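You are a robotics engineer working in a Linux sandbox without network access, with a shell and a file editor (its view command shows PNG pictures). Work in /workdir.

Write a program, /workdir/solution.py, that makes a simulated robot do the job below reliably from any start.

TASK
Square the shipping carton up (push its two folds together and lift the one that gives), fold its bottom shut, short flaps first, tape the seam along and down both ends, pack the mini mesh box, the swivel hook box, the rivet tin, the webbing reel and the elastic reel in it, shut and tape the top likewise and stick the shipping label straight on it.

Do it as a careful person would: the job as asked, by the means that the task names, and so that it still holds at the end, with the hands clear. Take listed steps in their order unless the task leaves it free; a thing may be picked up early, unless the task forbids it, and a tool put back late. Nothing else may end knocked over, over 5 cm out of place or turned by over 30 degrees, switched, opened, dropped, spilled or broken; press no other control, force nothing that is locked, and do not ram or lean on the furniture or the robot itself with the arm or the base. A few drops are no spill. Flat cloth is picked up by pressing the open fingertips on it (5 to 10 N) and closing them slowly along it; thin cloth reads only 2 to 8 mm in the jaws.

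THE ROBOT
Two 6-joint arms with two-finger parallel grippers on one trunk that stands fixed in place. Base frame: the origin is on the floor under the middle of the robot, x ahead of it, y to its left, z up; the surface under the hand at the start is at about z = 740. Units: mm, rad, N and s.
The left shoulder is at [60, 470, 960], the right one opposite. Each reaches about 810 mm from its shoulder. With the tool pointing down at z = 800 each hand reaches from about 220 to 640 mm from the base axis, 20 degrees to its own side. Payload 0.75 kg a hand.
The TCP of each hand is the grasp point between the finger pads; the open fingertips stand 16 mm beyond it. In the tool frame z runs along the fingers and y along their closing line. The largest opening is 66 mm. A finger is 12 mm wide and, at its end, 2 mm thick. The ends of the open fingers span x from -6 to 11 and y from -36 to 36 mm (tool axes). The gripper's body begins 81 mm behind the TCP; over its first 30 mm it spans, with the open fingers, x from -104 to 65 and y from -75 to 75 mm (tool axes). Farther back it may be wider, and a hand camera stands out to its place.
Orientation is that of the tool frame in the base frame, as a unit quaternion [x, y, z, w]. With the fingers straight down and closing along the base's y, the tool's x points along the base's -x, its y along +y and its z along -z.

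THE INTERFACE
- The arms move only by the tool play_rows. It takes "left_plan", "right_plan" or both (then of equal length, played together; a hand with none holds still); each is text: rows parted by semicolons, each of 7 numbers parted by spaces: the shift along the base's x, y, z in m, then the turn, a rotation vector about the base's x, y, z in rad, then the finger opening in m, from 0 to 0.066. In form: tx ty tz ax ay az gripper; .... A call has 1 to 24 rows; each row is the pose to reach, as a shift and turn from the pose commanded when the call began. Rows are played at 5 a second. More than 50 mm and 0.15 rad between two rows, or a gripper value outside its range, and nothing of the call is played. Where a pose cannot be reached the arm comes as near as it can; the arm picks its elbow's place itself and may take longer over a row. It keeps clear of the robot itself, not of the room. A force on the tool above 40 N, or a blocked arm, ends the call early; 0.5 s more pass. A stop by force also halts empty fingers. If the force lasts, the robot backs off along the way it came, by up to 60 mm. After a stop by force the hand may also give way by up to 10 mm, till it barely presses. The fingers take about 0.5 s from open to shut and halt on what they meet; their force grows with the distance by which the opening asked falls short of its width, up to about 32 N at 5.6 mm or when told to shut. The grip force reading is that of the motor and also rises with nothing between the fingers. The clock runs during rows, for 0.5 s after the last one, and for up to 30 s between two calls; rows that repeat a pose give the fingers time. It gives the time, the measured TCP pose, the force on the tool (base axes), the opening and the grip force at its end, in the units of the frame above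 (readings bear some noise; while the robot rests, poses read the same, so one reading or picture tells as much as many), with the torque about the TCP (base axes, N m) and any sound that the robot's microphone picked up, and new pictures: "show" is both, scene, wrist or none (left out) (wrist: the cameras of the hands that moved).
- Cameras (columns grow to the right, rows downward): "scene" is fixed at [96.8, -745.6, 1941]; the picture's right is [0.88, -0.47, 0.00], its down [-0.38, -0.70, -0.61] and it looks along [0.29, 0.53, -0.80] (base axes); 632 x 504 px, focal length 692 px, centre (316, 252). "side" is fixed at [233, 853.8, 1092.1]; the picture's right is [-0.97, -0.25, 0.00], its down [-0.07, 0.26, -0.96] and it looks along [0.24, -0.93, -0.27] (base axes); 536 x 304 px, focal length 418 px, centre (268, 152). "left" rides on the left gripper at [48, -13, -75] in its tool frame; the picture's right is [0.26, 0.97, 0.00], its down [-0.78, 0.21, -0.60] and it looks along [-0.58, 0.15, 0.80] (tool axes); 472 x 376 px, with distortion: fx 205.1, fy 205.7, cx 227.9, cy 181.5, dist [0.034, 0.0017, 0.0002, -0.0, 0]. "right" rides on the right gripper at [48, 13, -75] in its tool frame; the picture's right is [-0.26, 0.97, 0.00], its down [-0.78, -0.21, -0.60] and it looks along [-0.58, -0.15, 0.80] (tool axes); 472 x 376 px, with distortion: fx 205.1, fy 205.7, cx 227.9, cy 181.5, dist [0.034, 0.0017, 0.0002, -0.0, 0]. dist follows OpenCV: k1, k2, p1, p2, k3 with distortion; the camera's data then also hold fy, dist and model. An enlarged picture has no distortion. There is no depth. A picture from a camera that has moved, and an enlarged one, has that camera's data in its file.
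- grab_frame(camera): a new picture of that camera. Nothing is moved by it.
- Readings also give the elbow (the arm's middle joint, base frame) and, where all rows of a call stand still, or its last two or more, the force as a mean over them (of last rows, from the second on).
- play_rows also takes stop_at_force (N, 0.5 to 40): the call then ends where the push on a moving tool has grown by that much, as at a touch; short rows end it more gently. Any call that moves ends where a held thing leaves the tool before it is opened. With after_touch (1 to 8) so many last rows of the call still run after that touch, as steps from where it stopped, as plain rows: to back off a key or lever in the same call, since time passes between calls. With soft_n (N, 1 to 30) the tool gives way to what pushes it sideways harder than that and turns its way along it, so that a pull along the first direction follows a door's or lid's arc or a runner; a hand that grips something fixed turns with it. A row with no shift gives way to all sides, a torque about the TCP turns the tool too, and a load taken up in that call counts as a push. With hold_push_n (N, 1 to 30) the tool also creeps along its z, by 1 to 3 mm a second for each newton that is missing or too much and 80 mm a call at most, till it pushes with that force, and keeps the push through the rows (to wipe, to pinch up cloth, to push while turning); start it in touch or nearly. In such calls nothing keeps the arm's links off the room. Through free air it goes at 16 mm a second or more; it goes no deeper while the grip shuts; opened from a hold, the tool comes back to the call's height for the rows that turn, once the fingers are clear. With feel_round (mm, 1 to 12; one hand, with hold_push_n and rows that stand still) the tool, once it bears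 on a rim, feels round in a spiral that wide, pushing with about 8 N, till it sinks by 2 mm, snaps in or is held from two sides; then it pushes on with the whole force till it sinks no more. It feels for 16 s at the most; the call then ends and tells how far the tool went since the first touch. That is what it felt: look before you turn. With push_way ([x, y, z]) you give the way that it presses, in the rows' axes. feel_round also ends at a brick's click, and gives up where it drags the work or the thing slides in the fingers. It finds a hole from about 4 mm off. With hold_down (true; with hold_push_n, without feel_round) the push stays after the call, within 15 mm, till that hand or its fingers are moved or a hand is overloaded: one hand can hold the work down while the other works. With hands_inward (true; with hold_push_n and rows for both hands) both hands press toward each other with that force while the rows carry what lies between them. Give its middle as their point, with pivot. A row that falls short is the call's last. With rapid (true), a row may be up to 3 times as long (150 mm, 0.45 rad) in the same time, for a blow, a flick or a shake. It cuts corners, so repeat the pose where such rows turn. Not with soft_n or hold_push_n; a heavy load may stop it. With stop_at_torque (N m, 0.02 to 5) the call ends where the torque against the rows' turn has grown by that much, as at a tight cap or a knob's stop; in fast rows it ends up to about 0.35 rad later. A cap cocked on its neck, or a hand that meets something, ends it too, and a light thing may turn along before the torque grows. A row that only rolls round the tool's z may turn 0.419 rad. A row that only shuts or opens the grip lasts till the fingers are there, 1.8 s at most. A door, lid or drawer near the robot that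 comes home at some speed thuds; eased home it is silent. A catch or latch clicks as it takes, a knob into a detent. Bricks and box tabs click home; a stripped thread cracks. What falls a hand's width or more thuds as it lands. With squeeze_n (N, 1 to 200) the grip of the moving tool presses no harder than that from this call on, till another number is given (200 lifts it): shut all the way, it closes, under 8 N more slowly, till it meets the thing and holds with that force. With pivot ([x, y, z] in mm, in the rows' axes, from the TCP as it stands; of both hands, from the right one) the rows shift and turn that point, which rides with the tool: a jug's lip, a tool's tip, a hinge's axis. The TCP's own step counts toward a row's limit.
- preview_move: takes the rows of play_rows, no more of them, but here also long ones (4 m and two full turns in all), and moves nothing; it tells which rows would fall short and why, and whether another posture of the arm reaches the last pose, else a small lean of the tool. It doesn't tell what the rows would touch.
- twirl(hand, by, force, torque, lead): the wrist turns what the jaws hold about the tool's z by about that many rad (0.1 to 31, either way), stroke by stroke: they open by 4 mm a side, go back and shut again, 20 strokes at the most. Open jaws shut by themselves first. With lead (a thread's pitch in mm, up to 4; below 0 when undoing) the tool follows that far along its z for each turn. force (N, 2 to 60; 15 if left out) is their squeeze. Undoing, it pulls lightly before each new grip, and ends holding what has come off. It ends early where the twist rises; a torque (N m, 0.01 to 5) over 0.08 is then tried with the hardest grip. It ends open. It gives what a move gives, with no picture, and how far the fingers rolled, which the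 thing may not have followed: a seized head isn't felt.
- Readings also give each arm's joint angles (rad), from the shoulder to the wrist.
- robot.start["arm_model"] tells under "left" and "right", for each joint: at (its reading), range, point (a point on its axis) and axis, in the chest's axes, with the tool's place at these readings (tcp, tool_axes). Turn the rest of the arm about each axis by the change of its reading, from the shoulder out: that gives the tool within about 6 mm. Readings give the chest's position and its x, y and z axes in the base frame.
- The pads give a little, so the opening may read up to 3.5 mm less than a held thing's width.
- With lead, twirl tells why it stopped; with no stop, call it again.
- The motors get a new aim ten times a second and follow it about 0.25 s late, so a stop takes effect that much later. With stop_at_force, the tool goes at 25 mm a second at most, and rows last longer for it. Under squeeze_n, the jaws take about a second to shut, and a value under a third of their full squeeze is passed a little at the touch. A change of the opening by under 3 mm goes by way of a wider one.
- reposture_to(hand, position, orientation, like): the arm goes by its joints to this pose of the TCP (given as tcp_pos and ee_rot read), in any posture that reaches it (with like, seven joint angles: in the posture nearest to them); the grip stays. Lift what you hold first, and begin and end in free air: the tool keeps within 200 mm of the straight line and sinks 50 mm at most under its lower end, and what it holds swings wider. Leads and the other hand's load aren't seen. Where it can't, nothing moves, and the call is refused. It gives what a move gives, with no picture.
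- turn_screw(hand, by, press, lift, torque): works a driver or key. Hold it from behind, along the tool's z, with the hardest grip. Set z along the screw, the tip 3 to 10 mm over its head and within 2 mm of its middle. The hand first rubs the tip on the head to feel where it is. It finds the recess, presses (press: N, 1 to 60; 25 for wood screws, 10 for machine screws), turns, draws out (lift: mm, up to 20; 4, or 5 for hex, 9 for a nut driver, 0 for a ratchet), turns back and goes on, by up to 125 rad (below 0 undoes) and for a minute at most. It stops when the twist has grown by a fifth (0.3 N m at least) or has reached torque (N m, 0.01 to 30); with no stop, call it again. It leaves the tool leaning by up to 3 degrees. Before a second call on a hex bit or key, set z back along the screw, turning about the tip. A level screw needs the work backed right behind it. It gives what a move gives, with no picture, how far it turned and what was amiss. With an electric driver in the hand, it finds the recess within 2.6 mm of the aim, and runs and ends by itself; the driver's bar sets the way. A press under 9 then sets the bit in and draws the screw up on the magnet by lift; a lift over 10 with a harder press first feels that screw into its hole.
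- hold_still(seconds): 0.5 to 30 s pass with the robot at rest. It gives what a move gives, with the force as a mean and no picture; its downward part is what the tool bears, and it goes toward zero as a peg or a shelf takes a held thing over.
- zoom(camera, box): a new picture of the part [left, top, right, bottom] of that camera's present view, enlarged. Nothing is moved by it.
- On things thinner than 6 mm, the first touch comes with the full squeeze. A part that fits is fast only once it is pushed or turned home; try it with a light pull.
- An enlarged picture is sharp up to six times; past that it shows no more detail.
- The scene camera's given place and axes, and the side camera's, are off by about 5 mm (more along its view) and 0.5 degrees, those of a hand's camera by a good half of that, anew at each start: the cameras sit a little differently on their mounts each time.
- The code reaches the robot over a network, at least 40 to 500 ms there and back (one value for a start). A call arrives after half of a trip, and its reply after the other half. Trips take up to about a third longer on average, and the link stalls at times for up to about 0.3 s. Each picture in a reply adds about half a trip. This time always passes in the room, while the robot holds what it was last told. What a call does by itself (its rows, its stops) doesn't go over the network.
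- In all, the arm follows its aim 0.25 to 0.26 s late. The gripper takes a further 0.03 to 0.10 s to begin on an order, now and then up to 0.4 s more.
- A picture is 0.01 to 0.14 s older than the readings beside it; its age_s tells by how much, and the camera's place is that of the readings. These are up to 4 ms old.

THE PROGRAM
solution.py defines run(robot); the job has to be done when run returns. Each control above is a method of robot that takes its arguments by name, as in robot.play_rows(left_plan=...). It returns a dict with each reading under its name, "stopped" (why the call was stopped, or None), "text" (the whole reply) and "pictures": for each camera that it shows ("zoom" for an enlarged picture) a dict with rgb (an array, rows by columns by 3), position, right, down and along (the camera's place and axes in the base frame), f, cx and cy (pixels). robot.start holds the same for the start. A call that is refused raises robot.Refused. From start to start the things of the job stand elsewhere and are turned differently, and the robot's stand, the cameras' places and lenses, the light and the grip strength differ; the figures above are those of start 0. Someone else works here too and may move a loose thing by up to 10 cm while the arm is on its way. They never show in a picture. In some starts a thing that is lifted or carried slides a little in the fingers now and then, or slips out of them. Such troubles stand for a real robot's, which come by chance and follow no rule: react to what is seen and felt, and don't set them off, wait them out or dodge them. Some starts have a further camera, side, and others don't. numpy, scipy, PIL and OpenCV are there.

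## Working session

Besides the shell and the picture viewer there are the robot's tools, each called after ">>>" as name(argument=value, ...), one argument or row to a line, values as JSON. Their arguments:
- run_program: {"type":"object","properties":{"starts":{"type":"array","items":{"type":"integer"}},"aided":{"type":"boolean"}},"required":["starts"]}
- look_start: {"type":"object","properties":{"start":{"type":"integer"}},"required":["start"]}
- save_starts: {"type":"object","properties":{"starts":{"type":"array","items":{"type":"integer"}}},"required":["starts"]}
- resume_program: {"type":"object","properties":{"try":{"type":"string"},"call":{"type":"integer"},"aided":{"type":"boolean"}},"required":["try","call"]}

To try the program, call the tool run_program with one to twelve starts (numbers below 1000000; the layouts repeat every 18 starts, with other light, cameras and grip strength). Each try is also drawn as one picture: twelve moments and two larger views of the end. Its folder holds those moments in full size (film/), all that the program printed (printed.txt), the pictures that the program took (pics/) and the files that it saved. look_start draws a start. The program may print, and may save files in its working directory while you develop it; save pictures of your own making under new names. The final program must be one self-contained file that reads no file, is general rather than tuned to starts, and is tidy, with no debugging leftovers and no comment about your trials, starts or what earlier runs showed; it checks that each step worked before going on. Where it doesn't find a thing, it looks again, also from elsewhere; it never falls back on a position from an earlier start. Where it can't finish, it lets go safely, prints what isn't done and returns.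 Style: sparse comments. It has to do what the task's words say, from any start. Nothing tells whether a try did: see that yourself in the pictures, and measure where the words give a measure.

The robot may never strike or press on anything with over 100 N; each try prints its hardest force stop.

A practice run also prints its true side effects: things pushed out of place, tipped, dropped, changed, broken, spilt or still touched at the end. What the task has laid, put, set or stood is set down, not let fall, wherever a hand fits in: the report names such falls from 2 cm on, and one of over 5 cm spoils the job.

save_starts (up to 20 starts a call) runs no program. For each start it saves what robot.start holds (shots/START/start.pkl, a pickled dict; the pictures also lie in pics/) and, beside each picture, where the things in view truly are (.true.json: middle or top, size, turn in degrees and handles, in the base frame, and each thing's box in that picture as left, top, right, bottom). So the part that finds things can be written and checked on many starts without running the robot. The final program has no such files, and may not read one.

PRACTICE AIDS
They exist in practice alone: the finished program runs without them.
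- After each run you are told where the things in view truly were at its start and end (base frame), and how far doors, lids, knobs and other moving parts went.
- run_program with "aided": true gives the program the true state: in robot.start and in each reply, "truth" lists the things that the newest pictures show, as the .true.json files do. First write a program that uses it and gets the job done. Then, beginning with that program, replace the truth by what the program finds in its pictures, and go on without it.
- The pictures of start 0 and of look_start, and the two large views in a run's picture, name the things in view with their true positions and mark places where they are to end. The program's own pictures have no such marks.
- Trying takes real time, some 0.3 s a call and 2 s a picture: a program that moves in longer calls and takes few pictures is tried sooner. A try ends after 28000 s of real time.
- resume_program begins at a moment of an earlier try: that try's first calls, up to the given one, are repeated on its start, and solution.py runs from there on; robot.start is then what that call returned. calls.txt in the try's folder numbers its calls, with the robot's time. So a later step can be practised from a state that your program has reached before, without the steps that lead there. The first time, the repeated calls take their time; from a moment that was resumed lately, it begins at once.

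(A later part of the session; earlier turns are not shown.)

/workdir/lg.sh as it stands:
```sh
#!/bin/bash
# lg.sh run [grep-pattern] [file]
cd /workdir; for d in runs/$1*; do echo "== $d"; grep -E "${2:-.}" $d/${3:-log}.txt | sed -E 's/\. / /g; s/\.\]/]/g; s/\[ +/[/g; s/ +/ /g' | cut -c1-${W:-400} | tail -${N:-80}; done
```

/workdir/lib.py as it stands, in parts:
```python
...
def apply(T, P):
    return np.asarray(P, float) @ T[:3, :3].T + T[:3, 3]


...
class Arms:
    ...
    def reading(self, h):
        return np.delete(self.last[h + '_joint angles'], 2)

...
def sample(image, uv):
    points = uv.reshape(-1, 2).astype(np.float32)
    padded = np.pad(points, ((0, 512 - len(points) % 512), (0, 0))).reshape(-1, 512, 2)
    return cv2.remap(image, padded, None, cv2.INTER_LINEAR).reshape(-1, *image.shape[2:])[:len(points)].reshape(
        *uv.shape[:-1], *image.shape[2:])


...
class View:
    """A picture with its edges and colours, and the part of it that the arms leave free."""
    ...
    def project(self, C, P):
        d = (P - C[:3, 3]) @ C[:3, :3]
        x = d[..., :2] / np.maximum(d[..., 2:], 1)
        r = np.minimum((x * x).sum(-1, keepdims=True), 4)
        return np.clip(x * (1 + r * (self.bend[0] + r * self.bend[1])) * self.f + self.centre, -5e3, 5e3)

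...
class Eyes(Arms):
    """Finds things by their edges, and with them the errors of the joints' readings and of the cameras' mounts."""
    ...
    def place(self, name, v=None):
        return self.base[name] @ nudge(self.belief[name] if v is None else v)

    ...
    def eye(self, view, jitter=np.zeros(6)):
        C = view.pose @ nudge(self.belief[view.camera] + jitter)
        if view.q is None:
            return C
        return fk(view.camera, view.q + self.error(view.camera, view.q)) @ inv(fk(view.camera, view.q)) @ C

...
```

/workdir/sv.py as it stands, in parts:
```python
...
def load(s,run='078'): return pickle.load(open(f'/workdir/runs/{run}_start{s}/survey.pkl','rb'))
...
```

```bash
cd /workdir && for s in 132 133 134 135 136 137 138 139 140 141 142 143; do echo "== $s: $(cat runs/103_start$s/printed.txt | tr '\n' '|' | cut -c1-200)"; grep -E "tape|Slipp|DROP|FAIL|Failed" runs/103_start$s/log.txt | cut -c1-170 | head -12; done
```

```text
== 132: 
   tape near 999 far 999 top 999999876432 009998864310 223456666771 000000032223 [1.0, 1.0, 1.0]
   tape near 988 far 999 top 999999865432 009998754322 113445667884 000000044333 [1.0, 1.0, 1.0]
== 133: 
   tape near 999 far 999 top 999999975321 999999875212 345778888886 000000000033 [1.0, 1.0, 1.0]
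   tape near 999 far 999 top 999999875321 009999864211 245667777884 000000098877 [1.0, 1.0, 1.0]
== 134: 
   tape near 999 far 999 top 999999875311 009998764211 256899999992 000000005555 [1.0, 1.0, 1.0]
   tape near 009 far 999 top 999900000000 000900000001 235400000035 000000000005 [0.33, 0.5, 1.0]
   tape near 999 far 999 top 999998642112 009998764211 234667899995 000000006665 [1.0, 1.0, 1.0]
== 135: 
DROP 491.5 take_gun:1867 [ 553. -232.  873.]
!! SLIP 495.5 take_gun:1867 the tape gun has slipped out of the hand None
!! see_carton:1413 find carton left+right FAIL 0.46 at[390.  35.] err[-29.5 -48.4   0. ] 14.4 v[ 2. 87. 90. 88. 90. -0.] true[ 2. 89. 53. 89. 48.  0.]
   tape: flaps open
   tape near 999 far 999 top 999999864322 009999875322 334567767772 000000005445 [1.0, 1.0, 1.0]
   tape near 999 far 999 top 999998753222 009999764323 223455566664 000000005555 [1.0, 1.0, 1.0]
== 136: The tape has gaps.|
   tape near 990 far 999 top 999998753222 009998753222 456777899991 000000055444 [0.67, 1.0, 1.0]
   tape near 990 far 999 top 999998753222 009988753222 456778889992 000000055545 [0.67, 1.0, 1.0]
   tape near 990 far 999 top 999998753222 009998763222 456777889992 000000055445 [0.67, 1.0, 1.0]
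   tape near 990 far 999 top 999998753222 009988753222 456778889992 000000055445 [0.67, 1.0, 1.0]
   tape near 009 far 999 top 999998653222 099988653222 445666778996 000000076555 [0.33, 1.0, 1.0]
   tape near 999 far 999 top 999998753222 009988653222 445667778996 000000066555 [1.0, 1.0, 1.0]
== 137: Going on, though the tape gun is not back in its place.|
DROP 471.3 stroke:1927 [ 512. -114.  893.]
!! SLIP 474.6 stroke:1927 the tape gun has slipped out of the hand None
!! seek_gun:1746 find roll down right+right+right FAIL 0.65
   tape: flaps open
!! approach:1072 find gun right FAIL 0.00 at[730. -67.] err[-173.7 -265.3    0. ] -91.7
!! seek:1040 find gun right FAIL 0.09 at[730. -67.] err[-173.7 -265.3    0. ] -91.7
!! seek:1040 find gun right FAIL 0.00 at[730. -67.] err[-173.7 -265.3    0. ] -91.7
!! seek:1040 find gun right FAIL 0.25 at[730. -67.] err[-173.7 -265.3    0. ] -91.7
!! seek:1040 find gun right FAIL 0.38 at[730. -67.] err[-173.7 -265.3    0. ] -91.7
lib.py", line 1668, in seal / lib.py", line 1710, in fetch_gun / lib.py", line 1844, in take_gun / lib.py", line 1076, in approach / lib.py", line 1042, in seek / lib.Fai
== 138: 
   tape near 999 far 899 top 999999865322 009999864322 332345566662 000000002334 [1.0, 1.0, 1.0]
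   tape near 999 far 909 top 999998764323 009998754222 322344555562 000000043333 [1.0, 1.0, 0.67]
   tape near 999 far 999 top 999998764323 009998754222 322334555562 000000033333 [1.0, 1.0, 1.0]
== 139: 
!! see_carton:1413 find carton left+right FAIL 0.40 at[373.  13.] err[-10.7 -33.3   0. ] -17.0 v[0. 0. 0. 0. 0. 0.] true[27.  0.  0.  0.  0.  0.]
!! seek_carton:1423 find carton left+right FAIL 0.57 at[373.  13.] err[-10.7 -33.3   0. ] -17.0 v[0. 0. 0. 0. 0. 0.] true[27.  0.  0.  0.  0.  0.]
   tape near 999 far 999 top 999999853222 999999863222 334567777783 000000006666 [1.0, 1.0, 1.0]
   tape near 999 far 999 top 999999753222 999999763222 333456666774 000000077666 [1.0, 1.0, 1.0]
== 140: 
   tape near 999 far 999 top 999999987653 009998754322 222456667775 000000006666 [1.0, 1.0, 1.0]
   tape near 988 far 999 top 999999987543 009987643222 223445566665 000000006666 [1.0, 1.0, 1.0]
== 141: 
DROP 651.0 lay_gun:1973 [ 514. -282.  885.]
!! SLIP 654.6 lay_gun:1973 the tape gun has slipped out of the hand None
   tape near 999 far 899 top 999999997643 099998764212 233567777882 000000005455 [1.0, 1.0, 1.0]
   tape near 999 far 999 top 999999987543 009998643222 223456666663 000000066555 [1.0, 1.0, 1.0]
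== 142: 
   tape near 999 far 999 top 999999986532 009999864221 234556677775 000000000333 [1.0, 1.0, 1.0]
   tape near 009 far 999 top 000000000002 000000000002 000000000012 000000000004 [0.33, 0.08, 1.0]
   tape near 999 far 999 top 999999987532 009999864321 234556666773 000000008777 [1.0, 1.0, 1.0]
!! approach:1072 find tray left FAIL 0.40 at[512. 386.] err[0.3 0.6 0. ] 0.6
== 143: 
   tape near 999 far 788 top 999999864333 009999865333 222233444554 000000033233 [1.0, 1.0, 1.0]
   tape near 999 far 899 top 999998654333 099998754333 222223334442 000000054333 [1.0, 1.0, 1.0]
```

View /workdir/runs/103_start137/film.png

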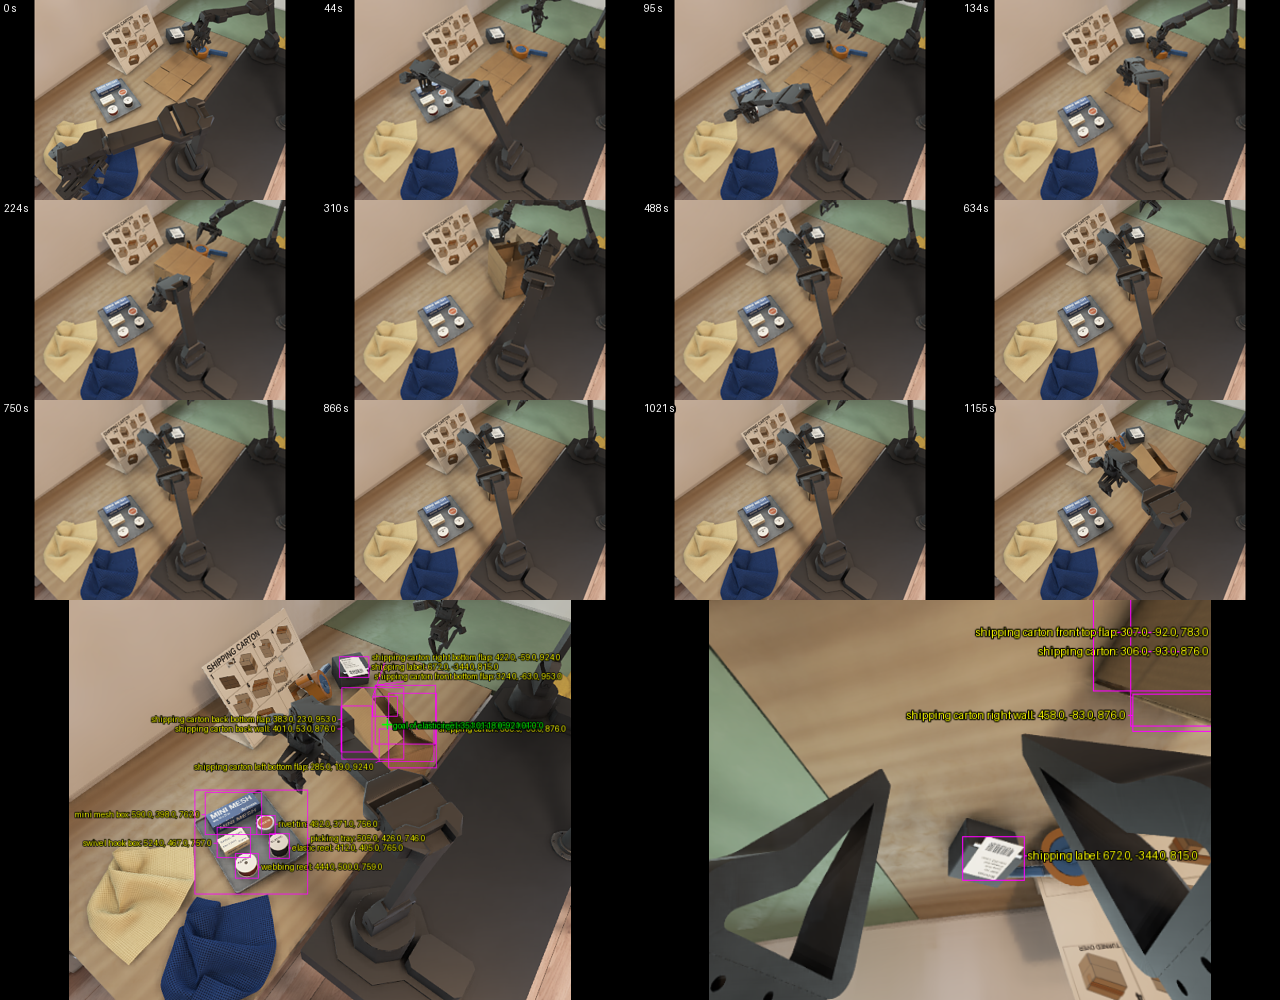

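```bash
cd /workdir && N=60 W=200 ./lg.sh 103_start137 "." | tail -48; cat dj.py
```

```text
 likeliest roll up 0.44 [785 -411] -89
 likeliest roll up 0.13 [802 -418] -78
 likeliest roll down 0.39 [640 -304] -112
 likeliest roll down 0.57 [716 -178] 113
 seek_gun:1746 find roll down right+right+right 0.66
 GUN 708.2 gun c[736 -217 793] h[780 -300 777] tilt 59 yaw 112.0 z[680.0, 907.0]
 likeliest roll up 0.41 [789 -397] -85
 likeliest roll up 0.14 [805 -407] -77
 likeliest roll up 0.44 [787 -412] -88
 likeliest roll up 0.21 [799 -421] -81
 likeliest roll down 0.40 [647 -311] -109
 likeliest roll down 0.52 [710 -184] 118
 seek_gun:1746 find roll down right+right+right 0.65
 GUN 784.4 gun c[736 -217 793] h[780 -300 777] tilt 59 yaw 112.0 z[680.0, 907.0]
 likeliest roll up 0.36 [813 -381] -68
 likeliest roll down 0.14 [804 -365] -64
 likeliest roll up 0.46 [784 -409] -89
 likeliest roll up 0.13 [801 -408] -78
 likeliest roll down 0.40 [640 -304] -111
 likeliest roll down 0.56 [717 -178] 113
 seek_gun:1746 find roll down right+right+right 0.66
 GUN 863.1 gun c[736 -217 793] h[780 -300 777] tilt 59 yaw 112.0 z[680.0, 907.0]
 likeliest roll up 0.41 [787 -394] -86
 likeliest roll up 0.14 [821 -434] -73
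 likeliest roll up 0.44 [784 -388] -88
 likeliest roll up 0.15 [804 -430] -78
 likeliest roll down 0.38 [645 -309] -109
 likeliest roll down 0.52 [715 -182] 115
 seek_gun:1746 find roll down right+right+right 0.66
 GUN 939.9 gun c[736 -217 793] h[780 -300 777] tilt 59 yaw 112.0 z[680.0, 907.0]
 likeliest roll up 0.38 [814 -375] -68
 likeliest roll up 0.15 [797 -405] -81
 likeliest roll up 0.45 [786 -412] -89
 likeliest roll up 0.13 [804 -405] -77
 likeliest roll down 0.39 [640 -305] -112
 likeliest roll down 0.55 [718 -180] 113
 seek_gun:1746 find roll down right+right+right 0.65
 GUN 1017.7 gun c[736 -217 793] h[780 -300 777] tilt 59 yaw 112.0 z[680.0, 907.0]
!! see_carton:1413 find carton left+right 0.88 at[398 28] err[-7.4 -1.1 0 ] 0.3 v[3 88 53 89 47 -2] true[2 89 53 89 47 0]
 tape: flaps open
 see_carton:1413 find carton left+right 0.89 at[364 -30] err[-6 -0.9 0 ] -0.3 v[2 88 53 90 47 -1] true[2 89 53 89 47 0]
 see_carton:1413 find carton right 0.96 at[365 -28] err[-5.9 -2 0 ] -0.0 v[3 88 86 90 90 2] true[2 90 90 90 90 0]
!! approach:1072 find gun right FAIL 0.00 at[730 -67] err[-173.7 -265.3 0 ] -91.7
!! seek:1040 find gun right FAIL 0.09 at[730 -67] err[-173.7 -265.3 0 ] -91.7
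!! seek:1040 find gun right FAIL 0.00 at[730 -67] err[-173.7 -265.3 0 ] -91.7
!! seek:1040 find gun right FAIL 0.25 at[730 -67] err[-173.7 -265.3 0 ] -91.7
!! seek:1040 find gun right FAIL 0.38 at[730 -67] err[-173.7 -265.3 0 ] -91.7
lib.py", line 1668, in seal / lib.py", line 1710, in fetch_gun / lib.py", line 1844, in take_gun / lib.py", line 1076, in approach / lib.py", line 1042, in seek / lib.Failed: the gun is not to be seen
"""dev harness round Job: logs against truth, saves views, marks each step"""
import sys,time,copy
from dev import *
def trace(*a): print(*a,file=open('trace.txt','a'))
def caller():
    f=[x for x in traceback.extract_stack() if x.filename.endswith('lib.py') and x.name not in('go','move','clasp','settle','feel','swing','look','play','view','run','roll','rub')]
    return '%s:%d'%(f[-1].name,f[-1].lineno) if f else '?'
def true_of(s,name):
    T=s.T
    try:
        if name in('kit','tray'):
            if 'picking tray' in T: t=T['picking tray'];return flat(*t['centre'][:2],rad(t['yaw'])),[]
            t=T['mini mesh box'];return flat(*t['centre'][:2],rad(t['yaw']))@pose([0,-90,0]),[]
        if name=='gun': g=T['blue tape gun'];return pose([*g['centre'][:2],769],Rz(rad(g['yaw'])))@pose([141.5,-50.5,0]),[]
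        if name=='held gun': return gun_truth(T['blue tape gun'],(s.tcp('right')@inv(handle(38)))[:3,:3])@HANDLE,[]
        if name=='held label': return None,[]
        if name=='label': t=T[name];return pose(t['centre'],Rz(rad(t['yaw']+90))),[]
        if name in KIT: t=T[name];return flat(*t['centre'][:2],rad(t['yaw']),t['centre'][2]-PACKING[name][1]/2),[]
        c=T['carton'];C=flat(*c['centre'][:2],rad(c['yaw']))
        if name=='flat carton': return C,[]
        a=s.wall
        if name=='tube': return C,[rad(a)]
        if name=='carton':
            yaw=wrap(rad(c['yaw']+35),np.pi)-rad(35);upright=c['centre'][2]<830;sh=rad(90-a)*(-1 if upright else 1)
            K=flat(*c['centre'][:2],yaw,841 if upright else 924)@pose([85*np.sin(sh),2+85*np.cos(sh),0])
            fl=[T.get(n+(' top flap' if upright else ' bottom flap'),{}).get('now',np.nan) for n in (('right','front','left','back') if upright else ('left','front','right','back'))]
            return K,[sh,*rad(fl),np.pi/2*upright]
    except KeyError: pass
    return None,[]
class DevJob(Mixin,Job):
    CHEAT=();SNAP=();GUNTRUTH=False
    def __init__(s,robot):
        s.wall=0;s.at=0;s.kept=[];s.cpu=time.process_time();s.t0=time.time();s.robot=robot;s.last=robot.start;robot.start['clock']>1 or super().__init__(robot);s.devinit();s.t0=time.time();s.cpu=time.process_time();s.kept=[]
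    def up(s,r):
        super().up(r)
        for n,t in s.now.items():
            if n in('left wall','right wall'): s.wall=t['now']
            if n=='back wall': s.wall=180-t['now']
    def view(s,camera,picture=None):
        if picture is None:
            r=s.robot.grab_frame(camera=camera);s.up(r);picture=r['pictures'][camera]
        v=super().view(camera,picture);v.picture=picture;v.last={k:x for k,x in s.last.items() if k not in('pictures','truth')}
        return v
    def keep(s,name,views,**k):
        s.kept.append(dict(name=name,views=[(v.camera,v.picture,v.last) for v in views],belief=copy.deepcopy(s.belief),base=dict(s.base),mount=s.mount,true=true_of(s,name),T=dict(s.T),at=caller(),**k))
    def report(s,name,ok,views,what='find'):
        T,e=true_of(s,name);P=s.place(name);v=s.belief[name][6:];o='%s %s %s %s '%(caller(),what,name,'+'.join(v.camera for v in views))+('%.2f'%s.share if ok else 'FAIL %.2f'%s.share);bad=not ok
        if T is not None:
            d=P[:3,3]-T[:3,3];a=deg(wrap(heading(P)-heading(T),np.pi if 'box' in name or name=='tray' else 2*np.pi))*(not name.endswith(('tin','reel')))
            o+=' at%s err%s %.1f'%(T[:2,3].round(),d.round(1),a);bad|=norm(d)>(7 if s.at else 18) or abs(a)>4
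            if name=='held gun':
                K=true_of(s,'carton')[0];G=T@inv(HANDLE);Gb=P@inv(HANDLE);H=HANDLE@inv(P)@s.tcp('right');o=o[:o.index(' at[')]+' roller%s err%s rot%s H%s a%.0f'%(apply(inv(K),G[:3,3]).round(),((Gb-G)[:3,3]@K[:3,:3]).round(),deg(rotvec(inv(G)@Gb)).round(),H[:3,3].round(),deg(np.arctan2(H[0,2],-H[2,2])));bad=not ok or norm((Gb-G)[:3,3])>7
            if len(v): o+=' v%s true%s'%(deg(v).round(),deg(np.array(e)).round());bad|=np.nanmax(np.abs(deg(v-e)))>12
            if bad and name in s.CHEAT:
                s.expect(name,T,[0]*(6+len(v)),np.where(np.isnan(e),v,e));name=='held gun' or s.mind(name);o+=' CHEAT';ok=True
        log(('!! ' if bad else '   ')+o);return ok
    def fit(s,*a,**k):
        r=super().fit(*a,**k);s.share=np.median(list(r.values()));return r
    def find(s,name,views,*a,**k):
        s.keep(name,views,args=a,kw={n:x for n,x in k.items() if n!='bias'});return s.report(name,super().find(name,views,*a,**k),views)
    def locate(s,name,views,*a,**k):
        s.keep(name,views,args=a,kw=k,locate=1);r=super().locate(name,views,*a,**k);s.report(name,r,views,'locate');return r
    def rub(s,end,*a):
        super().rub(end,*a);s.rolled(a+((136*end,*a[-1]),),{})
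    def roll(s,*a,**k):
        r=super().roll(*a,**k);s.rolled(a,k);return r
    def rolled(s,a,k):
        if not s.GUNTRUTH: return
        vs=[s.view(c) for c in ('right',)];s.keep('roll',vs,H=s.gun,stop=a[-1],push=k.get('push'))
        T=true_of(s,'held gun')[0];H=HANDLE@inv(T)@s.tcp('right');K=true_of(s,'carton')[0];G=inv(K)@T@inv(HANDLE)
        log('   roll',a[-1],'true',G[:3,3].round(),'bel',s.roller().round(),'slant %.0f'%deg(np.arctan2(G[0,0],-G[2,0])),'H',H[:3,3].round(),'a%.0f g%.1f'%(deg(np.arctan2(H[0,2],-H[2,2])),s.width('right')))
    def wallpic(s,camera,end,text=''):
        K=true_of(s,'carton')[0];v=s.view(camera);zz,yy=np.mgrid[40:-90:-.8,50:-50:-.8];P=apply(K,np.stack([end*np.where(zz>5,122-zz+5,122),yy,np.minimum(zz,5)],-1))
        u=v.project(s.eye(v),P).reshape(-1,2);c=u.mean(0);w=45
        z=View(camera,s.robot.zoom(camera=camera,box=[int(c[0]-w),int(c[1]-w*.8),int(c[0]+w),int(c[1]+w*.8)])['pictures']['zoom'])
        im=sample(z.rgb,z.project(s.eye(z),P)).copy()
        for t in range(0,-81,-20): im[int((40-t)/.8),:10]=255
        cv2.putText(im,text,(2,158),0,.4,(255,255,0));cv2.imwrite('wall_%06.1f_%s.png'%(s.last['clock'],camera),im[...,::-1])
    def see_tape(s):
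        s.cs=[];r=super().see_tape();f=lambda a:''.join('%d'%min(9,x*30) for x in a)
        if s.cs: s.keep('tape',[c[0] for c in s.cs[:4]]);log('   tape near',f(s.cs[4][1]),'far',f(s.cs[5][1]),'top',*[f(c[1]) for c in s.cs[:4]],np.round(r,2).tolist())
        else: log('   tape: flaps open')
        return r
    def gun_state(s):
        for c in ('scene','right','left'): s.up(s.robot.grab_frame(camera=c))
        g=s.T['blue tape gun'];return 'gun c%s h%s tilt %s yaw %s z%s'%(np.round(g['centre']),np.round(g['handles'][0]),g.get('tilt'),g.get('yaw'),g.get('foot_top_z'))
    def likeliest(s,names,views,p,span):
        s.keep('lie',views,p=p,span=span);r=super().likeliest(names,views,p,span);log('   likeliest',r[0],'%.2f'%r[1],s.place(r[0])[:2,3].round(),round(deg(heading(s.place(r[0])))));return r
    def seek_gun(s):
        try: return super().seek_gun()
        finally: log('   GUN',s.last['clock'],s.gun_state())
    def hang_gun(s,G):
        r=super().hang_gun(G);log('   GUN hang',r);return r
    def drag_gun(s,G):
        super().drag_gun(G);log('   GUN drag')
    def contrast(s,view,P):
        r=super().contrast(view,P);s.cs.append((view,r));return r
    def see_label(s,L):
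        r=super().see_label(L);log('   seat',None if r is None else (r[:2,3].round(),round(deg(heading(r)),1)));return r
    def check_grips(s):
        try: super().check_grips()
        except Slipped as e: log('!! SLIP',s.last['clock'],caller(),e,s.last['stopped']);raise
    def tape_spans(s):
        r=super().tape_spans();v=s.view('left');s.keep('span',[v]);log('   span',r,np.nanmedian(s.tones(v,lattice([124,-10,12],[125,10,20],5))[:,1]).round(2));return r
    def move(s,*a,**k):
        ok=super().move(*a,**k);c=caller();o='%.1f %s '%(s.last['clock'],c)
        if any(x.name in('swing','look') for x in traceback.extract_stack()): return ok
        want={h:(k[h][-1] if isinstance(k.get(h),list) else k.get(h)) for h in SIDE}
        for h in SIDE:
            if want[h] is not None or k.get('g'+h[0]) is not None or k.get('f'+h[0]) is not None:
                T=s.tcp(h);W=s.goal[h] if want[h] is None else want[h];o+='%s p%s e%s r%.0f F%s g%.0f | '%(h[0],apply(T,TIP).round(),(T-W)[:3,3].round(),deg(apart(T,W)[1]),np.round(s.last[h+'_wrist_force']),s.width(h))
        for h,(n,w) in s.holding.items():
            if c.startswith(('take_gun','lay_gun')) and h=='right':
                s.up(s.robot.grab_frame(camera=h));T=true_of(s,'held gun')[0];H=HANDLE@inv(T)@s.tcp(h);o+='H%s a%.0f low%.0f '%(H[:3,3].round(),grip_angle(H),s.T['blue tape gun']['foot_top_z'][0])
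            elif n in KIT:
                s.up(s.robot.grab_frame(camera=h));t=s.T[n];o+='in%s t%.0f '%(apply(inv(s.tcp(h)),t['centre']).round(),t.get('tilt',0))
        if c.split(':')[0] in s.SNAP:
            s.up(s.robot.grab_frame(camera='scene'));o+=s.state()
        trace(o.replace('.]',']').replace('. ',' '));return ok
    def play(s,rows,grips,**k):
        c0=dict(s.cmd);ok=super().play(rows,grips,**k)
        with open('plays.pkl','ab') as f: pickle.dump(dict(at=caller(),ok=ok,k=k,hands=list(grips),c0=c0,cmd=dict(s.cmd),last={a:b for a,b in s.last.items() if a not in('pictures','truth')}),f)
        return ok
    def state(s):
        o=''
        for n,t in sorted(s.now.items()):
            if 'flap' in n:
                if abs(t['now'])>1.5 and abs(t['now']-90)>.6: o+=''.join(w[0] for w in n.split()).upper()+'=%.0f '%t['now']
            elif n=='carton': o+='C%s y%.0f t%.0f W=%.0f '%(np.array(t['centre']).astype(int),t['yaw'],t['tilt'],s.wall)
            elif 'tape' in n and 'gun' not in n: o+='<%s> '%n
        return o
    def mark(s,tag):
        pickle.dump(s.kept,open('views_%s.pkl'%tag,'wb'));s.kept=[]
        s.wait(.5);s.qq={h:s.q(h) for h in SIDE}
        pickle.dump({k:v for k,v in s.__dict__.items() if k not in('robot','last')},open(f'mark_{tag}.pkl','wb'))
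        log('MARK',tag,'t',s.last['clock'],'real %.0f cpu %.0f'%(time.time()-s.t0,time.process_time()-s.cpu),s.state())
def runner(upto=99,cls=DevJob,**options):
    def run(robot):
        for k,v in options.items(): setattr(cls,k,v)
        s=cls(robot);steps=s.steps()
        try:
            while s.at<min(upto,len(steps)):
                steps[s.at][1]();s.at+=1;s.mark(s.at)
        except Exception:
            log(' / '.join(l.strip().replace('File "/workdir/','') for l in traceback.format_exc().split('\n')[3:] if 'File' in l or l[:1]!=' ')[-700:]);pickle.dump(s.kept,open('views_x.pkl','wb'))
        for h in SIDE if upto==99 else ():
            try: s.leave(h)
            except Exception as e: log('Fail leave',h,repr(e))
    return run
```

```bash
cd /workdir && cat tp.py | head -30; N=70 W=190 ./lg.sh 103_start136 "held gun|tape|MARK|span"
```

```text
from fl import *
AL=40
def gunH(al=AL): return pose([-198,33.5,2],frame([np.sin(rad(al)),0,-np.cos(rad(al))],-Y))
def gunlying(g): return pose([*g['centre'][:2],769],Rz(rad(g['yaw'])))@pose([141.5,-50.5,0])
def tipped(G0,pitch,roll,yaw=0,lift=0):
    R=Rz(rad(yaw))@G0[:3,:3]@Ry(rad(pitch))@rot(X*rad(roll))
    foot=apply(G0,[0,0,-29])+Z*(12*np.sqrt(1-R[2,2]**2)+lift)
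    return pose(foot+29*R[:,2],R)
RAISE=[(0,0,0),(10,0,10),(20,0,20),(30,0,30),(40,0,40),(52,10,40),(62,30,40)]
def gunat(K,x,z,l,y=0):
    l=rad(l);return K@pose([x,y,z],np.column_stack([[np.sin(l),0,-np.cos(l)],[np.cos(l),0,np.sin(l)],-Y]))
def seeH(b,H,tag='',cams=('scene',)):
    b.snap(tag,cams)
    if MOCK or 'blue tape gun' not in b.now: return H
    G=gun_truth(b.T['blue tape gun'],(b.tcp('right')@inv(H))[:3,:3]);Hn=inv(G)@b.tcp('right');b.G=G
    log('   roller',G[:3,3],'inK',apply(inv(kframe(b)),G[:3,3]),'H',Hn[:3,3],'alpha %.0f'%deg(np.arctan2(Hn[0,2],-Hn[2,2])),'pry %.0f'%deg(Hn[1,2]),[n for n in b.now if 'tape' in n and 'gun' not in n]);b.st(['right'])
    return Hn
def fetchpath(K,G0):
    H=gunH();rows=[tipped(G0,p,r)@gunH(al) for p,r,al in RAISE]
    air=[shift(tipped(G0,68,60,0,60),[-50,0,0])@H,gunat(K,230,0,10)@H,gunat(K,170,-30,0)@H]
    return rows,air
def fetch(b,K,G0):
    H=gunH();rows,air=fetchpath(K,G0);T=rows[0]
    b.move(right=up(b.goal['right'],60))
    b.swing('right',up(T,120),rows+air)
    b.move(right=up(T,45),gr=60);b.settle(right=up(T,45));b.move(right=T,step=15);b.settle(right=T)
    b.move(gr=0,hold=6,press=both,squeeze_n=7)
    b.carry('right',2.5,(0,0,10));b.move(right=rows[:5],step=15,turn=.08);seeH(b,H,'pivoted');b.move(gr=0,hold=3,squeeze_n=200)
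    b.move(right=rows[5:],step=15,turn=.08);seeH(b,H,'rolled')
    b.carry('right',3.7,apply(inv(H),[-115,48,0]),inv(H)[:3,3]);b.move(right=air,step=20,turn=.1);b.settle(right=air[-1])
== runs/103_start136
MARK 1 t 98.2 real 78 cpu 8 C[385 102 742] y-102 t0 W=2 
MARK 2 t 176.4 real 144 cpu 16 C[392 116 742] y-93 t0 W=2 
MARK 3 t 244.2 real 194 cpu 18 C[396 -13 742] y-92 t0 W=93 
MARK 4 t 302.3 real 232 cpu 19 C[314 -98 876] y-33 t90 W=93 
MARK 5 t 389.5 real 288 cpu 22 C[309 -87 876] y-34 t90 W=88 RBF=87 
MARK 6 t 452.6 real 331 cpu 24 BBF=15 C[308 -88 876] y-37 t90 W=89 FBF=23 LBF=89 RBF=87 
 see_gun:1879 find held gun left 0.85 roller[210 7 31] err[-4 1 -1] rot[0 -1 1] H[-201 33 -5] a41
 span True 0.6
!! see_gun:1879 find held gun left 0.89 roller[104 11 20] err[-8 -0 -7] rot[-1 -0 -1] H[-212 33 -7] a43
 see_gun:1879 find held gun left 0.91 roller[59 -0 16] err[-0 -3 1] rot[-4 0 1] H[-201 32 -9] a44
 tape near 990 far 999 top 999998753222 009998753222 456777899991 000000055444 [0.67, 1.0, 1.0]
!! see_gun:1879 find held gun left 0.78 roller[208 2 30] err[-8 4 -11] rot[1 -0 -0] H[-212 34 -3] a40
 span True 0.59
!! see_gun:1879 find held gun left 0.91 roller[105 7 27] err[-7 2 -9] rot[-1 0 -0] H[-214 33 -5] a42
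 see_gun:1879 find held gun left 0.94 roller[59 -8 16] err[-3 3 -3] rot[2 0 1] H[-209 32 -6] a42
 tape near 990 far 999 top 999998753222 009988753222 456778889992 000000055545 [0.67, 1.0, 1.0]
 see_gun:1879 find held gun left 0.92 roller[210 13 33] err[-5 -0 -2] rot[-2 -1 1] H[-201 33 -2] a41
 span True 0.6
 see_gun:1879 find held gun left 0.94 roller[104 2 21] err[-3 2 -2] rot[-0 -0 1] H[-205 32 -5] a42
 see_gun:1879 find held gun left 0.91 roller[46 -7 16] err[5 4 -0] rot[2 0 3] H[-201 32 -5] a42
 tape near 990 far 999 top 999998753222 009998763222 456777889992 000000055445 [0.67, 1.0, 1.0]
 see_gun:1879 find held gun left 0.93 roller[207 13 31] err[-3 -0 -2] rot[-2 -1 1] H[-201 33 -1] a41
 span True 0.65
!! see_gun:1879 find held gun left 0.92 roller[107 1 21] err[-6 4 -4] rot[2 -0 0] H[-209 32 -3] a42
 see_gun:1879 find held gun left 0.94 roller[52 -4 16] err[-1 1 -3] rot[-0 -1 2] H[-206 32 -4] a42
 tape near 990 far 999 top 999998753222 009988753222 456778889992 000000055445 [0.67, 1.0, 1.0]
MARK 7 t 1334.7 real 1092 cpu 52 C[308 -83 876] y-35 t90 W=88 
MARK 8 t 1386.0 real 1125 cpu 53 C[307 -81 792] y145 t90 W=88 
MARK 9 t 1455.9 real 1173 cpu 55 BTF=-43 C[306 -79 792] y145 t90 W=88 FTF=-43 
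MARK 10 t 1698.5 real 1350 cpu 61 BTF=-43 C[306 -79 792] y145 t90 W=88 FTF=-42 
MARK 11 t 1782.9 real 1408 cpu 63 BTF=-43 C[306 -79 792] y145 t90 W=88 FTF=-42 LTF=86 RTF=84 
MARK 12 t 1837.9 real 1444 cpu 66 BTF=13 C[306 -79 792] y145 t90 W=89 FTF=32 LTF=86 RTF=84 
 see_gun:1879 find held gun left 0.92 roller[204 9 30] err[-4 2 -2] rot[-2 -1 1] H[-202 33 -0] a41
 span True 0.67
!! see_gun:1879 find held gun left 0.89 roller[104 5 23] err[-7 5 -6] rot[1 -0 -0] H[-213 33 -2] a43
 see_gun:1879 find held gun left 0.93 roller[55 -5 15] err[-3 2 -2] rot[-0 -0 1] H[-207 32 -4] a43
 tape near 009 far 999 top 999998653222 099988653222 445666778996 000000076555 [0.33, 1.0, 1.0]
 see_gun:1879 find held gun left 0.88 roller[206 8 33] err[-4 4 -1] rot[0 -1 1] H[-201 33 0] a41
 span True 0.65
!! see_gun:1879 find held gun left 0.94 roller[106 2 22] err[-4 5 -5] rot[2 -0 1] H[-208 33 -1] a42
 see_gun:1879 find held gun left 0.94 roller[52 -10 15] err[-2 3 -3] rot[-0 -0 1] H[-206 33 -1] a42
 tape near 999 far 999 top 999998753222 009988653222 445667778996 000000066555 [1.0, 1.0, 1.0]
MARK 13 t 2274.1 real 1844 cpu 79 C[306 -78 792] y146 t90 W=89 
MARK 14 t 2363.9 real 1914 cpu 80 C[306 -77 792] y146 t90 W=89 
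MARK 15 t 2399.3 real 1935 cpu 81 C[306 -77 792] y146 t90 W=89 
```

```bash
cd /workdir && grep -E "stroke|bear|draw" runs/103_start136/trace.txt | head -42 | cut -c1-150; echo; grep -E "stroke|bear|draw" runs/103_start133/trace.txt | head -42 | tail -16| cut -c1-150
```

```text
537.6 stroke:1927 r p[ 553 -133 1066] e[-1 -1 -0] r0 F[ 1  0 -1] g22 | 
539.3 stroke:1928 r p[ 530 -114 1052] e[-1  2 -3] r0 F[11  5 -3] g22 | 
541.3 bear:1913 r p[ 521 -110 1054] e[-4  2 -1] r1 F[ 7  0 -6] g24 | 
545.2 stroke:1929 r p[ 520 -106 1104] e[-5  6  1] r1 F[-6 -7 -9] g25 | 
547.0 stroke:1930 r p[ 530 -114 1138] e[-0  2  6] r1 F[-5 -3 -8] g22 | 
548.5 stroke:1931 r p[ 532 -117 1147] e[ 4 -2 -5] r1 F[-9 -5 -9] g22 | 
553.2 stroke:1937 r p[ 479  -78 1135] e[-1  3 -1] r0 F[10  8  0] g22 | 
555.5 stroke:1939 r p[ 480  -83 1148] e[-1 -3  1] r0 F[-8 -7 -9] g22 | 
557.3 stroke:1940 r p[ 481  -80 1132] e[ 1  1 -7] r1 F[4 2 8] g22 | 
559.2 draw:1900 r p[ 461  -70 1131] e[ 2 -4 -1] r1 F[7 4 7] g22 | 
561.3 draw:1900 r p[ 437  -53 1131] e[ 2 -4  0] r1 F[6 4 8] g22 | 
563.9 stroke:1945 l p[346   2 952] e[-0  1 -2] r0 F[ 1 -2 -3] g54 | 
567.4 stroke:1946 l p[398  28 960] e[ 1  1 -2] r3 F[-6  6 -1] g54 | 
569.0 stroke:1947 l p[398  27 938] e[-0 -0  3] r1 F[ 9 -7 -1] g54 | 
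572.0 stroke:1948 l p[398  29 932] e[0 0 0] r0 F[ 1 -0  9] g54 | 
575.4 draw:1900 r p[ 383  -11 1133] e[ 3 -3  0] r1 F[-2 -6  2] g22 | 
579.5 draw:1900 r p[ 310   41 1133] e[ 4 -1  1] r2 F[-0 -7  2] g22 | 
582.9 draw:1900 r p[ 252   82 1123] e[ 2  1 -5] r3 F[ 0 -8 -0] g22 | 
586.0 draw:1900 r p[ 199  119 1105] e[-1  3 -8] r2 F[ 1 -4  1] g23 | 
588.4 stroke:1953 r p[ 159  134 1089] e[-2 -9 -9] r1 F[  2 -12  -8] g22 | 
590.4 stroke:1954 r p[ 152  138 1058] e[  2 -14  -6] r1 F[ 0  1 -2] g22 | 
592.4 bear:1913 r p[ 167  135 1066] e[ 11 -11   1] r1 F[  0 -14  -7] g24 | 
595.7 stroke:1958 r p[ 166  142 1029] e[ 9 -4  4] r1 F[-4  3 -2] g25 | 
602.9 stroke:1959 r p[ 220  104 1079] e[10 -4  6] r2 F[-3 -0 -8] g24 | 
605.9 stroke:1960 r p[ 237   95 1165] e[2 3 4] r1 F[ 1  2 -7] g22 | 
757.0 stroke:1927 r p[ 554 -134 1072] e[ 0 -2 -0] r1 F[-2 -1 -2] g22 | 
759.0 stroke:1928 r p[ 531 -114 1059] e[ 0  2 -2] r1 F[10  5 -2] g22 | 
760.9 bear:1913 r p[ 520 -110 1060] e[-4  1 -1] r2 F[11  3 -4] g24 | 
764.8 stroke:1929 r p[ 518 -106 1109] e[-6  5  0] r1 F[-6 -7 -8] g24 | 
767.0 stroke:1930 r p[ 529 -114 1141] e[-0  1  3] r1 F[-7 -4 -8] g22 | 
768.7 stroke:1931 r p[ 528 -113 1157] e[ 1  1 -2] r0 F[-9 -4 -9] g22 | 
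773.1 stroke:1937 r p[ 480  -80 1144] e[ 1 -1  1] r0 F[10  8  0] g22 | 
775.3 stroke:1939 r p[ 479  -81 1150] e[-0 -2  0] r0 F[ -6  -6 -10] g22 | 
777.1 stroke:1940 r p[ 480  -80 1133] e[ 1 -1 -8] r2 F[3 1 7] g22 | 
779.0 draw:1900 r p[ 460  -70 1133] e[ 1 -6 -0] r2 F[7 4 8] g22 | 
781.2 draw:1900 r p[ 435  -52 1134] e[ 1 -5  1] r2 F[6 6 8] g22 | 
783.7 stroke:1945 l p[336  -6 955] e[-2 -3  0] r1 F[-1 -1 -4] g54 | 
787.3 stroke:1946 l p[397  30 961] e[-0 -0 -2] r3 F[-7  4 -1] g54 | 
788.8 stroke:1947 l p[397  31 937] e[-1  0  2] r0 F[ 9 -7  0] g54 | 
791.8 stroke:1948 l p[397  33 931] e[0 0 0] r0 F[ 1 -1 10] g54 | 
795.2 draw:1900 r p[ 376  -10 1135] e[-2 -2  1] r1 F[-0 -2  1] g22 | 
799.3 draw:1900 r p[ 307   42 1133] e[ 2 -2 -1] r3 F[-0 -6  2] g22 | 

521.6 stroke:1960 r p[ 234   82 1158] e[ 3  4 -3] r1 F[ 0  2 -7] g22 | 
1094.1 stroke:1927 r p[ 544 -124  985] e[-0 -1 -1] r0 F[ 1  1 -2] g22 | 
1095.8 stroke:1928 r p[ 520 -106  969] e[-2  2 -5] r1 F[ 9  4 -6] g22 | 
1097.5 bear:1913 r p[ 512 -102  972] e[-4  1 -1] r1 F[ 4 -1 -9] g22 | 
1099.0 bear:1913 r p[ 512 -101  976] e[-4  2  2] r1 F[-2 -6 -3] g23 | 
1102.5 stroke:1929 r p[ 513 -104 1019] e[-2 -0 -2] r1 F[ 6 -2 -8] g23 | 
1104.5 stroke:1930 r p[ 522 -106 1050] e[ 2  1 -1] r0 F[ 3  1 -8] g22 | 
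1106.0 stroke:1931 r p[ 521 -107 1071] e[ 2 -1 -0] r0 F[ 2  1 -8] g22 | 
1109.6 stroke:1937 r p[ 470  -72 1060] e[-0  1  3] r1 F[-1 -1 -2] g22 | 
1111.2 stroke:1939 r p[ 469  -72 1062] e[-1  1 -1] r0 F[-3 -2 -8] g22 | 
1112.7 stroke:1940 r p[ 467  -76 1047] e[-3 -2 -8] r1 F[-2 -1  3] g22 | 
1114.4 draw:1900 r p[ 447  -62 1047] e[-1 -3  0] r2 F[6 4 6] g22 | 
1116.3 draw:1900 r p[ 424  -46 1048] e[ 1 -4  2] r2 F[6 4 7] g22 | 
1118.4 stroke:1945 l p[334   9 873] e[ 0 -2  1] r0 F[ 3 -6 -2] g54 | 
1121.7 stroke:1946 l p[386  42 876] e[ 0  3 -3] r2 F[-6  5 -0] g54 | 
1123.0 stroke:1947 l p[385  38 853] e[-1 -0  1] r0 F[ 1 -1  2] g54 | 
```

```bash
cd /workdir && cat > tv.py <<'EOF'
"""tv.py out.png run:tag ... : rectified end walls and top from saved 'tape' views"""
import sys,pickle,copy
from lib import *
def eyes(k):
    e=Eyes.__new__(Eyes);e.belief=k['belief'];e.base=k['base'];e.mount=k['mount'];return e
def mk(c,p,last): return View(c,p,np.delete(last[c+'_joint angles'],2))
rows=[]
for a in sys.argv[2:]:
    run,tag=a.split(':');tiles=[]
    for k in pickle.load(open(f'runs/{run}/views_{tag}.pkl','rb')):
        if k['name']!='tape': continue
        e=eyes(k);K=e.place('carton');vs=[mk(*v) for v in k['views']]
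        for v,end in ((vs[2],-1),(vs[3],1)):
            zz,yy=np.mgrid[30:-95:-.7,50:-50:-.7];P=apply(K,np.stack([end*np.where(zz>5,122-zz+5,122),yy,np.minimum(zz,5)],-1))
            im=sample(v.rgb,v.project(e.eye(v),P)).copy()
            for t in (5,-15,-35,-55,-75): im[int((30-t)/.7),:10]=255
            cv2.putText(im,run[-3:]+':'+tag+('n' if end<0 else 'f'),(2,174),0,.4,(255,255,0));tiles.append(im)
    rows+=tiles
n=8;rows+=[rows[0]*0]*(-len(rows)%n)
cv2.imwrite(sys.argv[1],np.vstack([np.hstack(rows[i:i+n]) for i in range(0,len(rows),n)])[...,::-1])
EOF
python3 tv.py m.png 103_start136:7 103_start136:13 103_start133:7 103_start133:13 103_start142:7 103_start142:13 103_start134:13 103_start138:13 103_start143:7 103_start141:7 103_start132:7 103_start140:7
```

```text
(no output)
```

View /workdir/m.png

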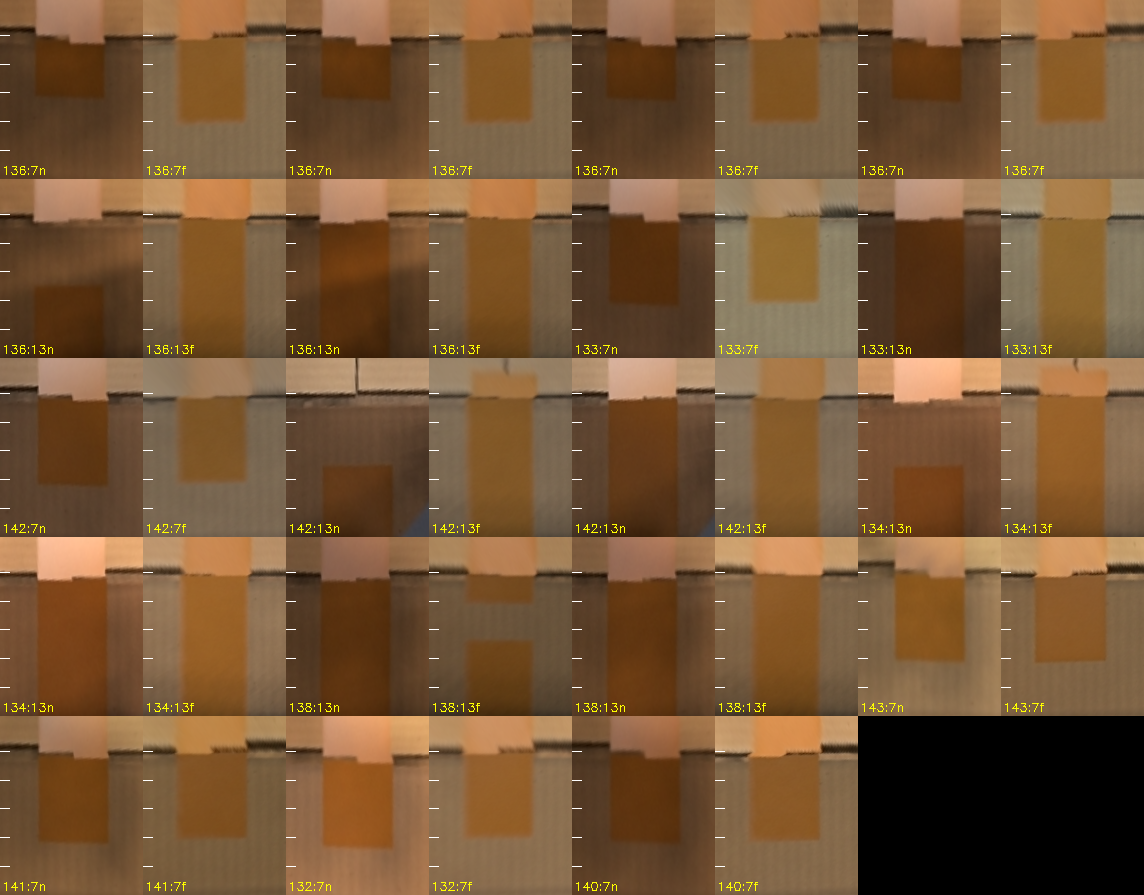

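```bash
cd /workdir; for s in 132 133 134 135 136 138 139 140 141 142 143; do echo "$s $(grep -E 'stroke:(1953|1954|1958)|bear' runs/103_start$s/trace.txt | grep -B3 stroke:1958 | grep -E 'stroke:1958|bear' | sed -E 's/^[0-9.]+ //; s/ r p\[[^]]*\]//; s/ r[0-9] F\[[^]]*\]//; s/ +/ /g; s/:19[0-9]+//' | tr -d '|' | tr '\n' ' ' | cut -c1-330)"; done
```

```text
132 bear e[ 3 -1 -3] g23   stroke e[ 4 -1 3] g23   bear e[-1 1 -1] g22   bear e[ 2 1 -0] g23   stroke e[-4 -1 1] g23   
133 bear e[ 3 -3 -2] g22   bear e[ 5 -3 -1] g23   stroke e[-1 -2 1] g24   bear e[ 1 -2 1] g22   bear e[ 3 -2 4] g23   stroke e[-1 -3 4] g24   
134 bear e[-2 -1 -2] g22   bear e[ 0 -1 -1] g23   stroke e[-5 -2 0] g23   bear e[24 -7 -3] g23   stroke e[28 -8 -1] g27   bear e[ 0 -2 -2] g23   stroke e[-0 -3 2] g23   
135 bear e[ 5 -2 1] g23   bear e[ 6 -2 3] g23   stroke e[ 1 -3 1] g24   bear e[ 6 -4 -2] g23   stroke e[ 6 -4 3] g24   
136 bear e[ 11 -11 1] g24   stroke e[ 9 -4 4] g25   bear e[10 -6 -2] g25   stroke e[ 8 -4 -2] g25   bear e[ 9 -5 -3] g24   stroke e[ 8 -5 -4] g25   bear e[ 9 -7 -5] g24   stroke e[ 8 -5 -3] g25   bear e[ 9 -3 1] g24   stroke e[ 7 -4 -2] g25   bear e[ 8 -2 1] g24   stroke e[ 6 -3 0] g26   
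138 bear e[ 5 -7 -0] g24   stroke e[ 3 -3 -17] g25   bear e[ 8 -2 -3] g25   stroke e[ 6 -3 -0] g26   bear e[ 6 -3 2] g24   stroke e[ 7 -3 0] g25   
139 bear e[ 6 -3 -1] g24   stroke e[ 4 -4 1] g24   bear e[ 6 -2 1] g24   stroke e[ 5 -4 2] g24   
140 bear e[ 2 -2 0] g24   stroke e[-1 -2 1] g24   bear e[ 3 -3 -4] g23   stroke e[ 1 -3 -0] g23   
141 bear e[ 3 -2 -1] g23   bear e[ 5 -2 -0] g24   stroke e[-0 -2 -0] g24   bear e[ 2 -3 -0] g23   stroke e[-1 -3 2] g24   
142 bear e[ 0 -0 -2] g22   bear e[ 2 -1 -0] g23   stroke e[-3 -2 2] g24   bear e[24 -8 -9] g25   stroke e[25 -7 -3] g28   bear e[-2 -2 -6] g23   stroke e[-3 -2 -0] g23   
143 bear e[ 8 -2 -2] g24   stroke e[ 8 -4 2] g24   bear e[ 7 -3 1] g24   stroke e[ 7 -2 3] g24   
```

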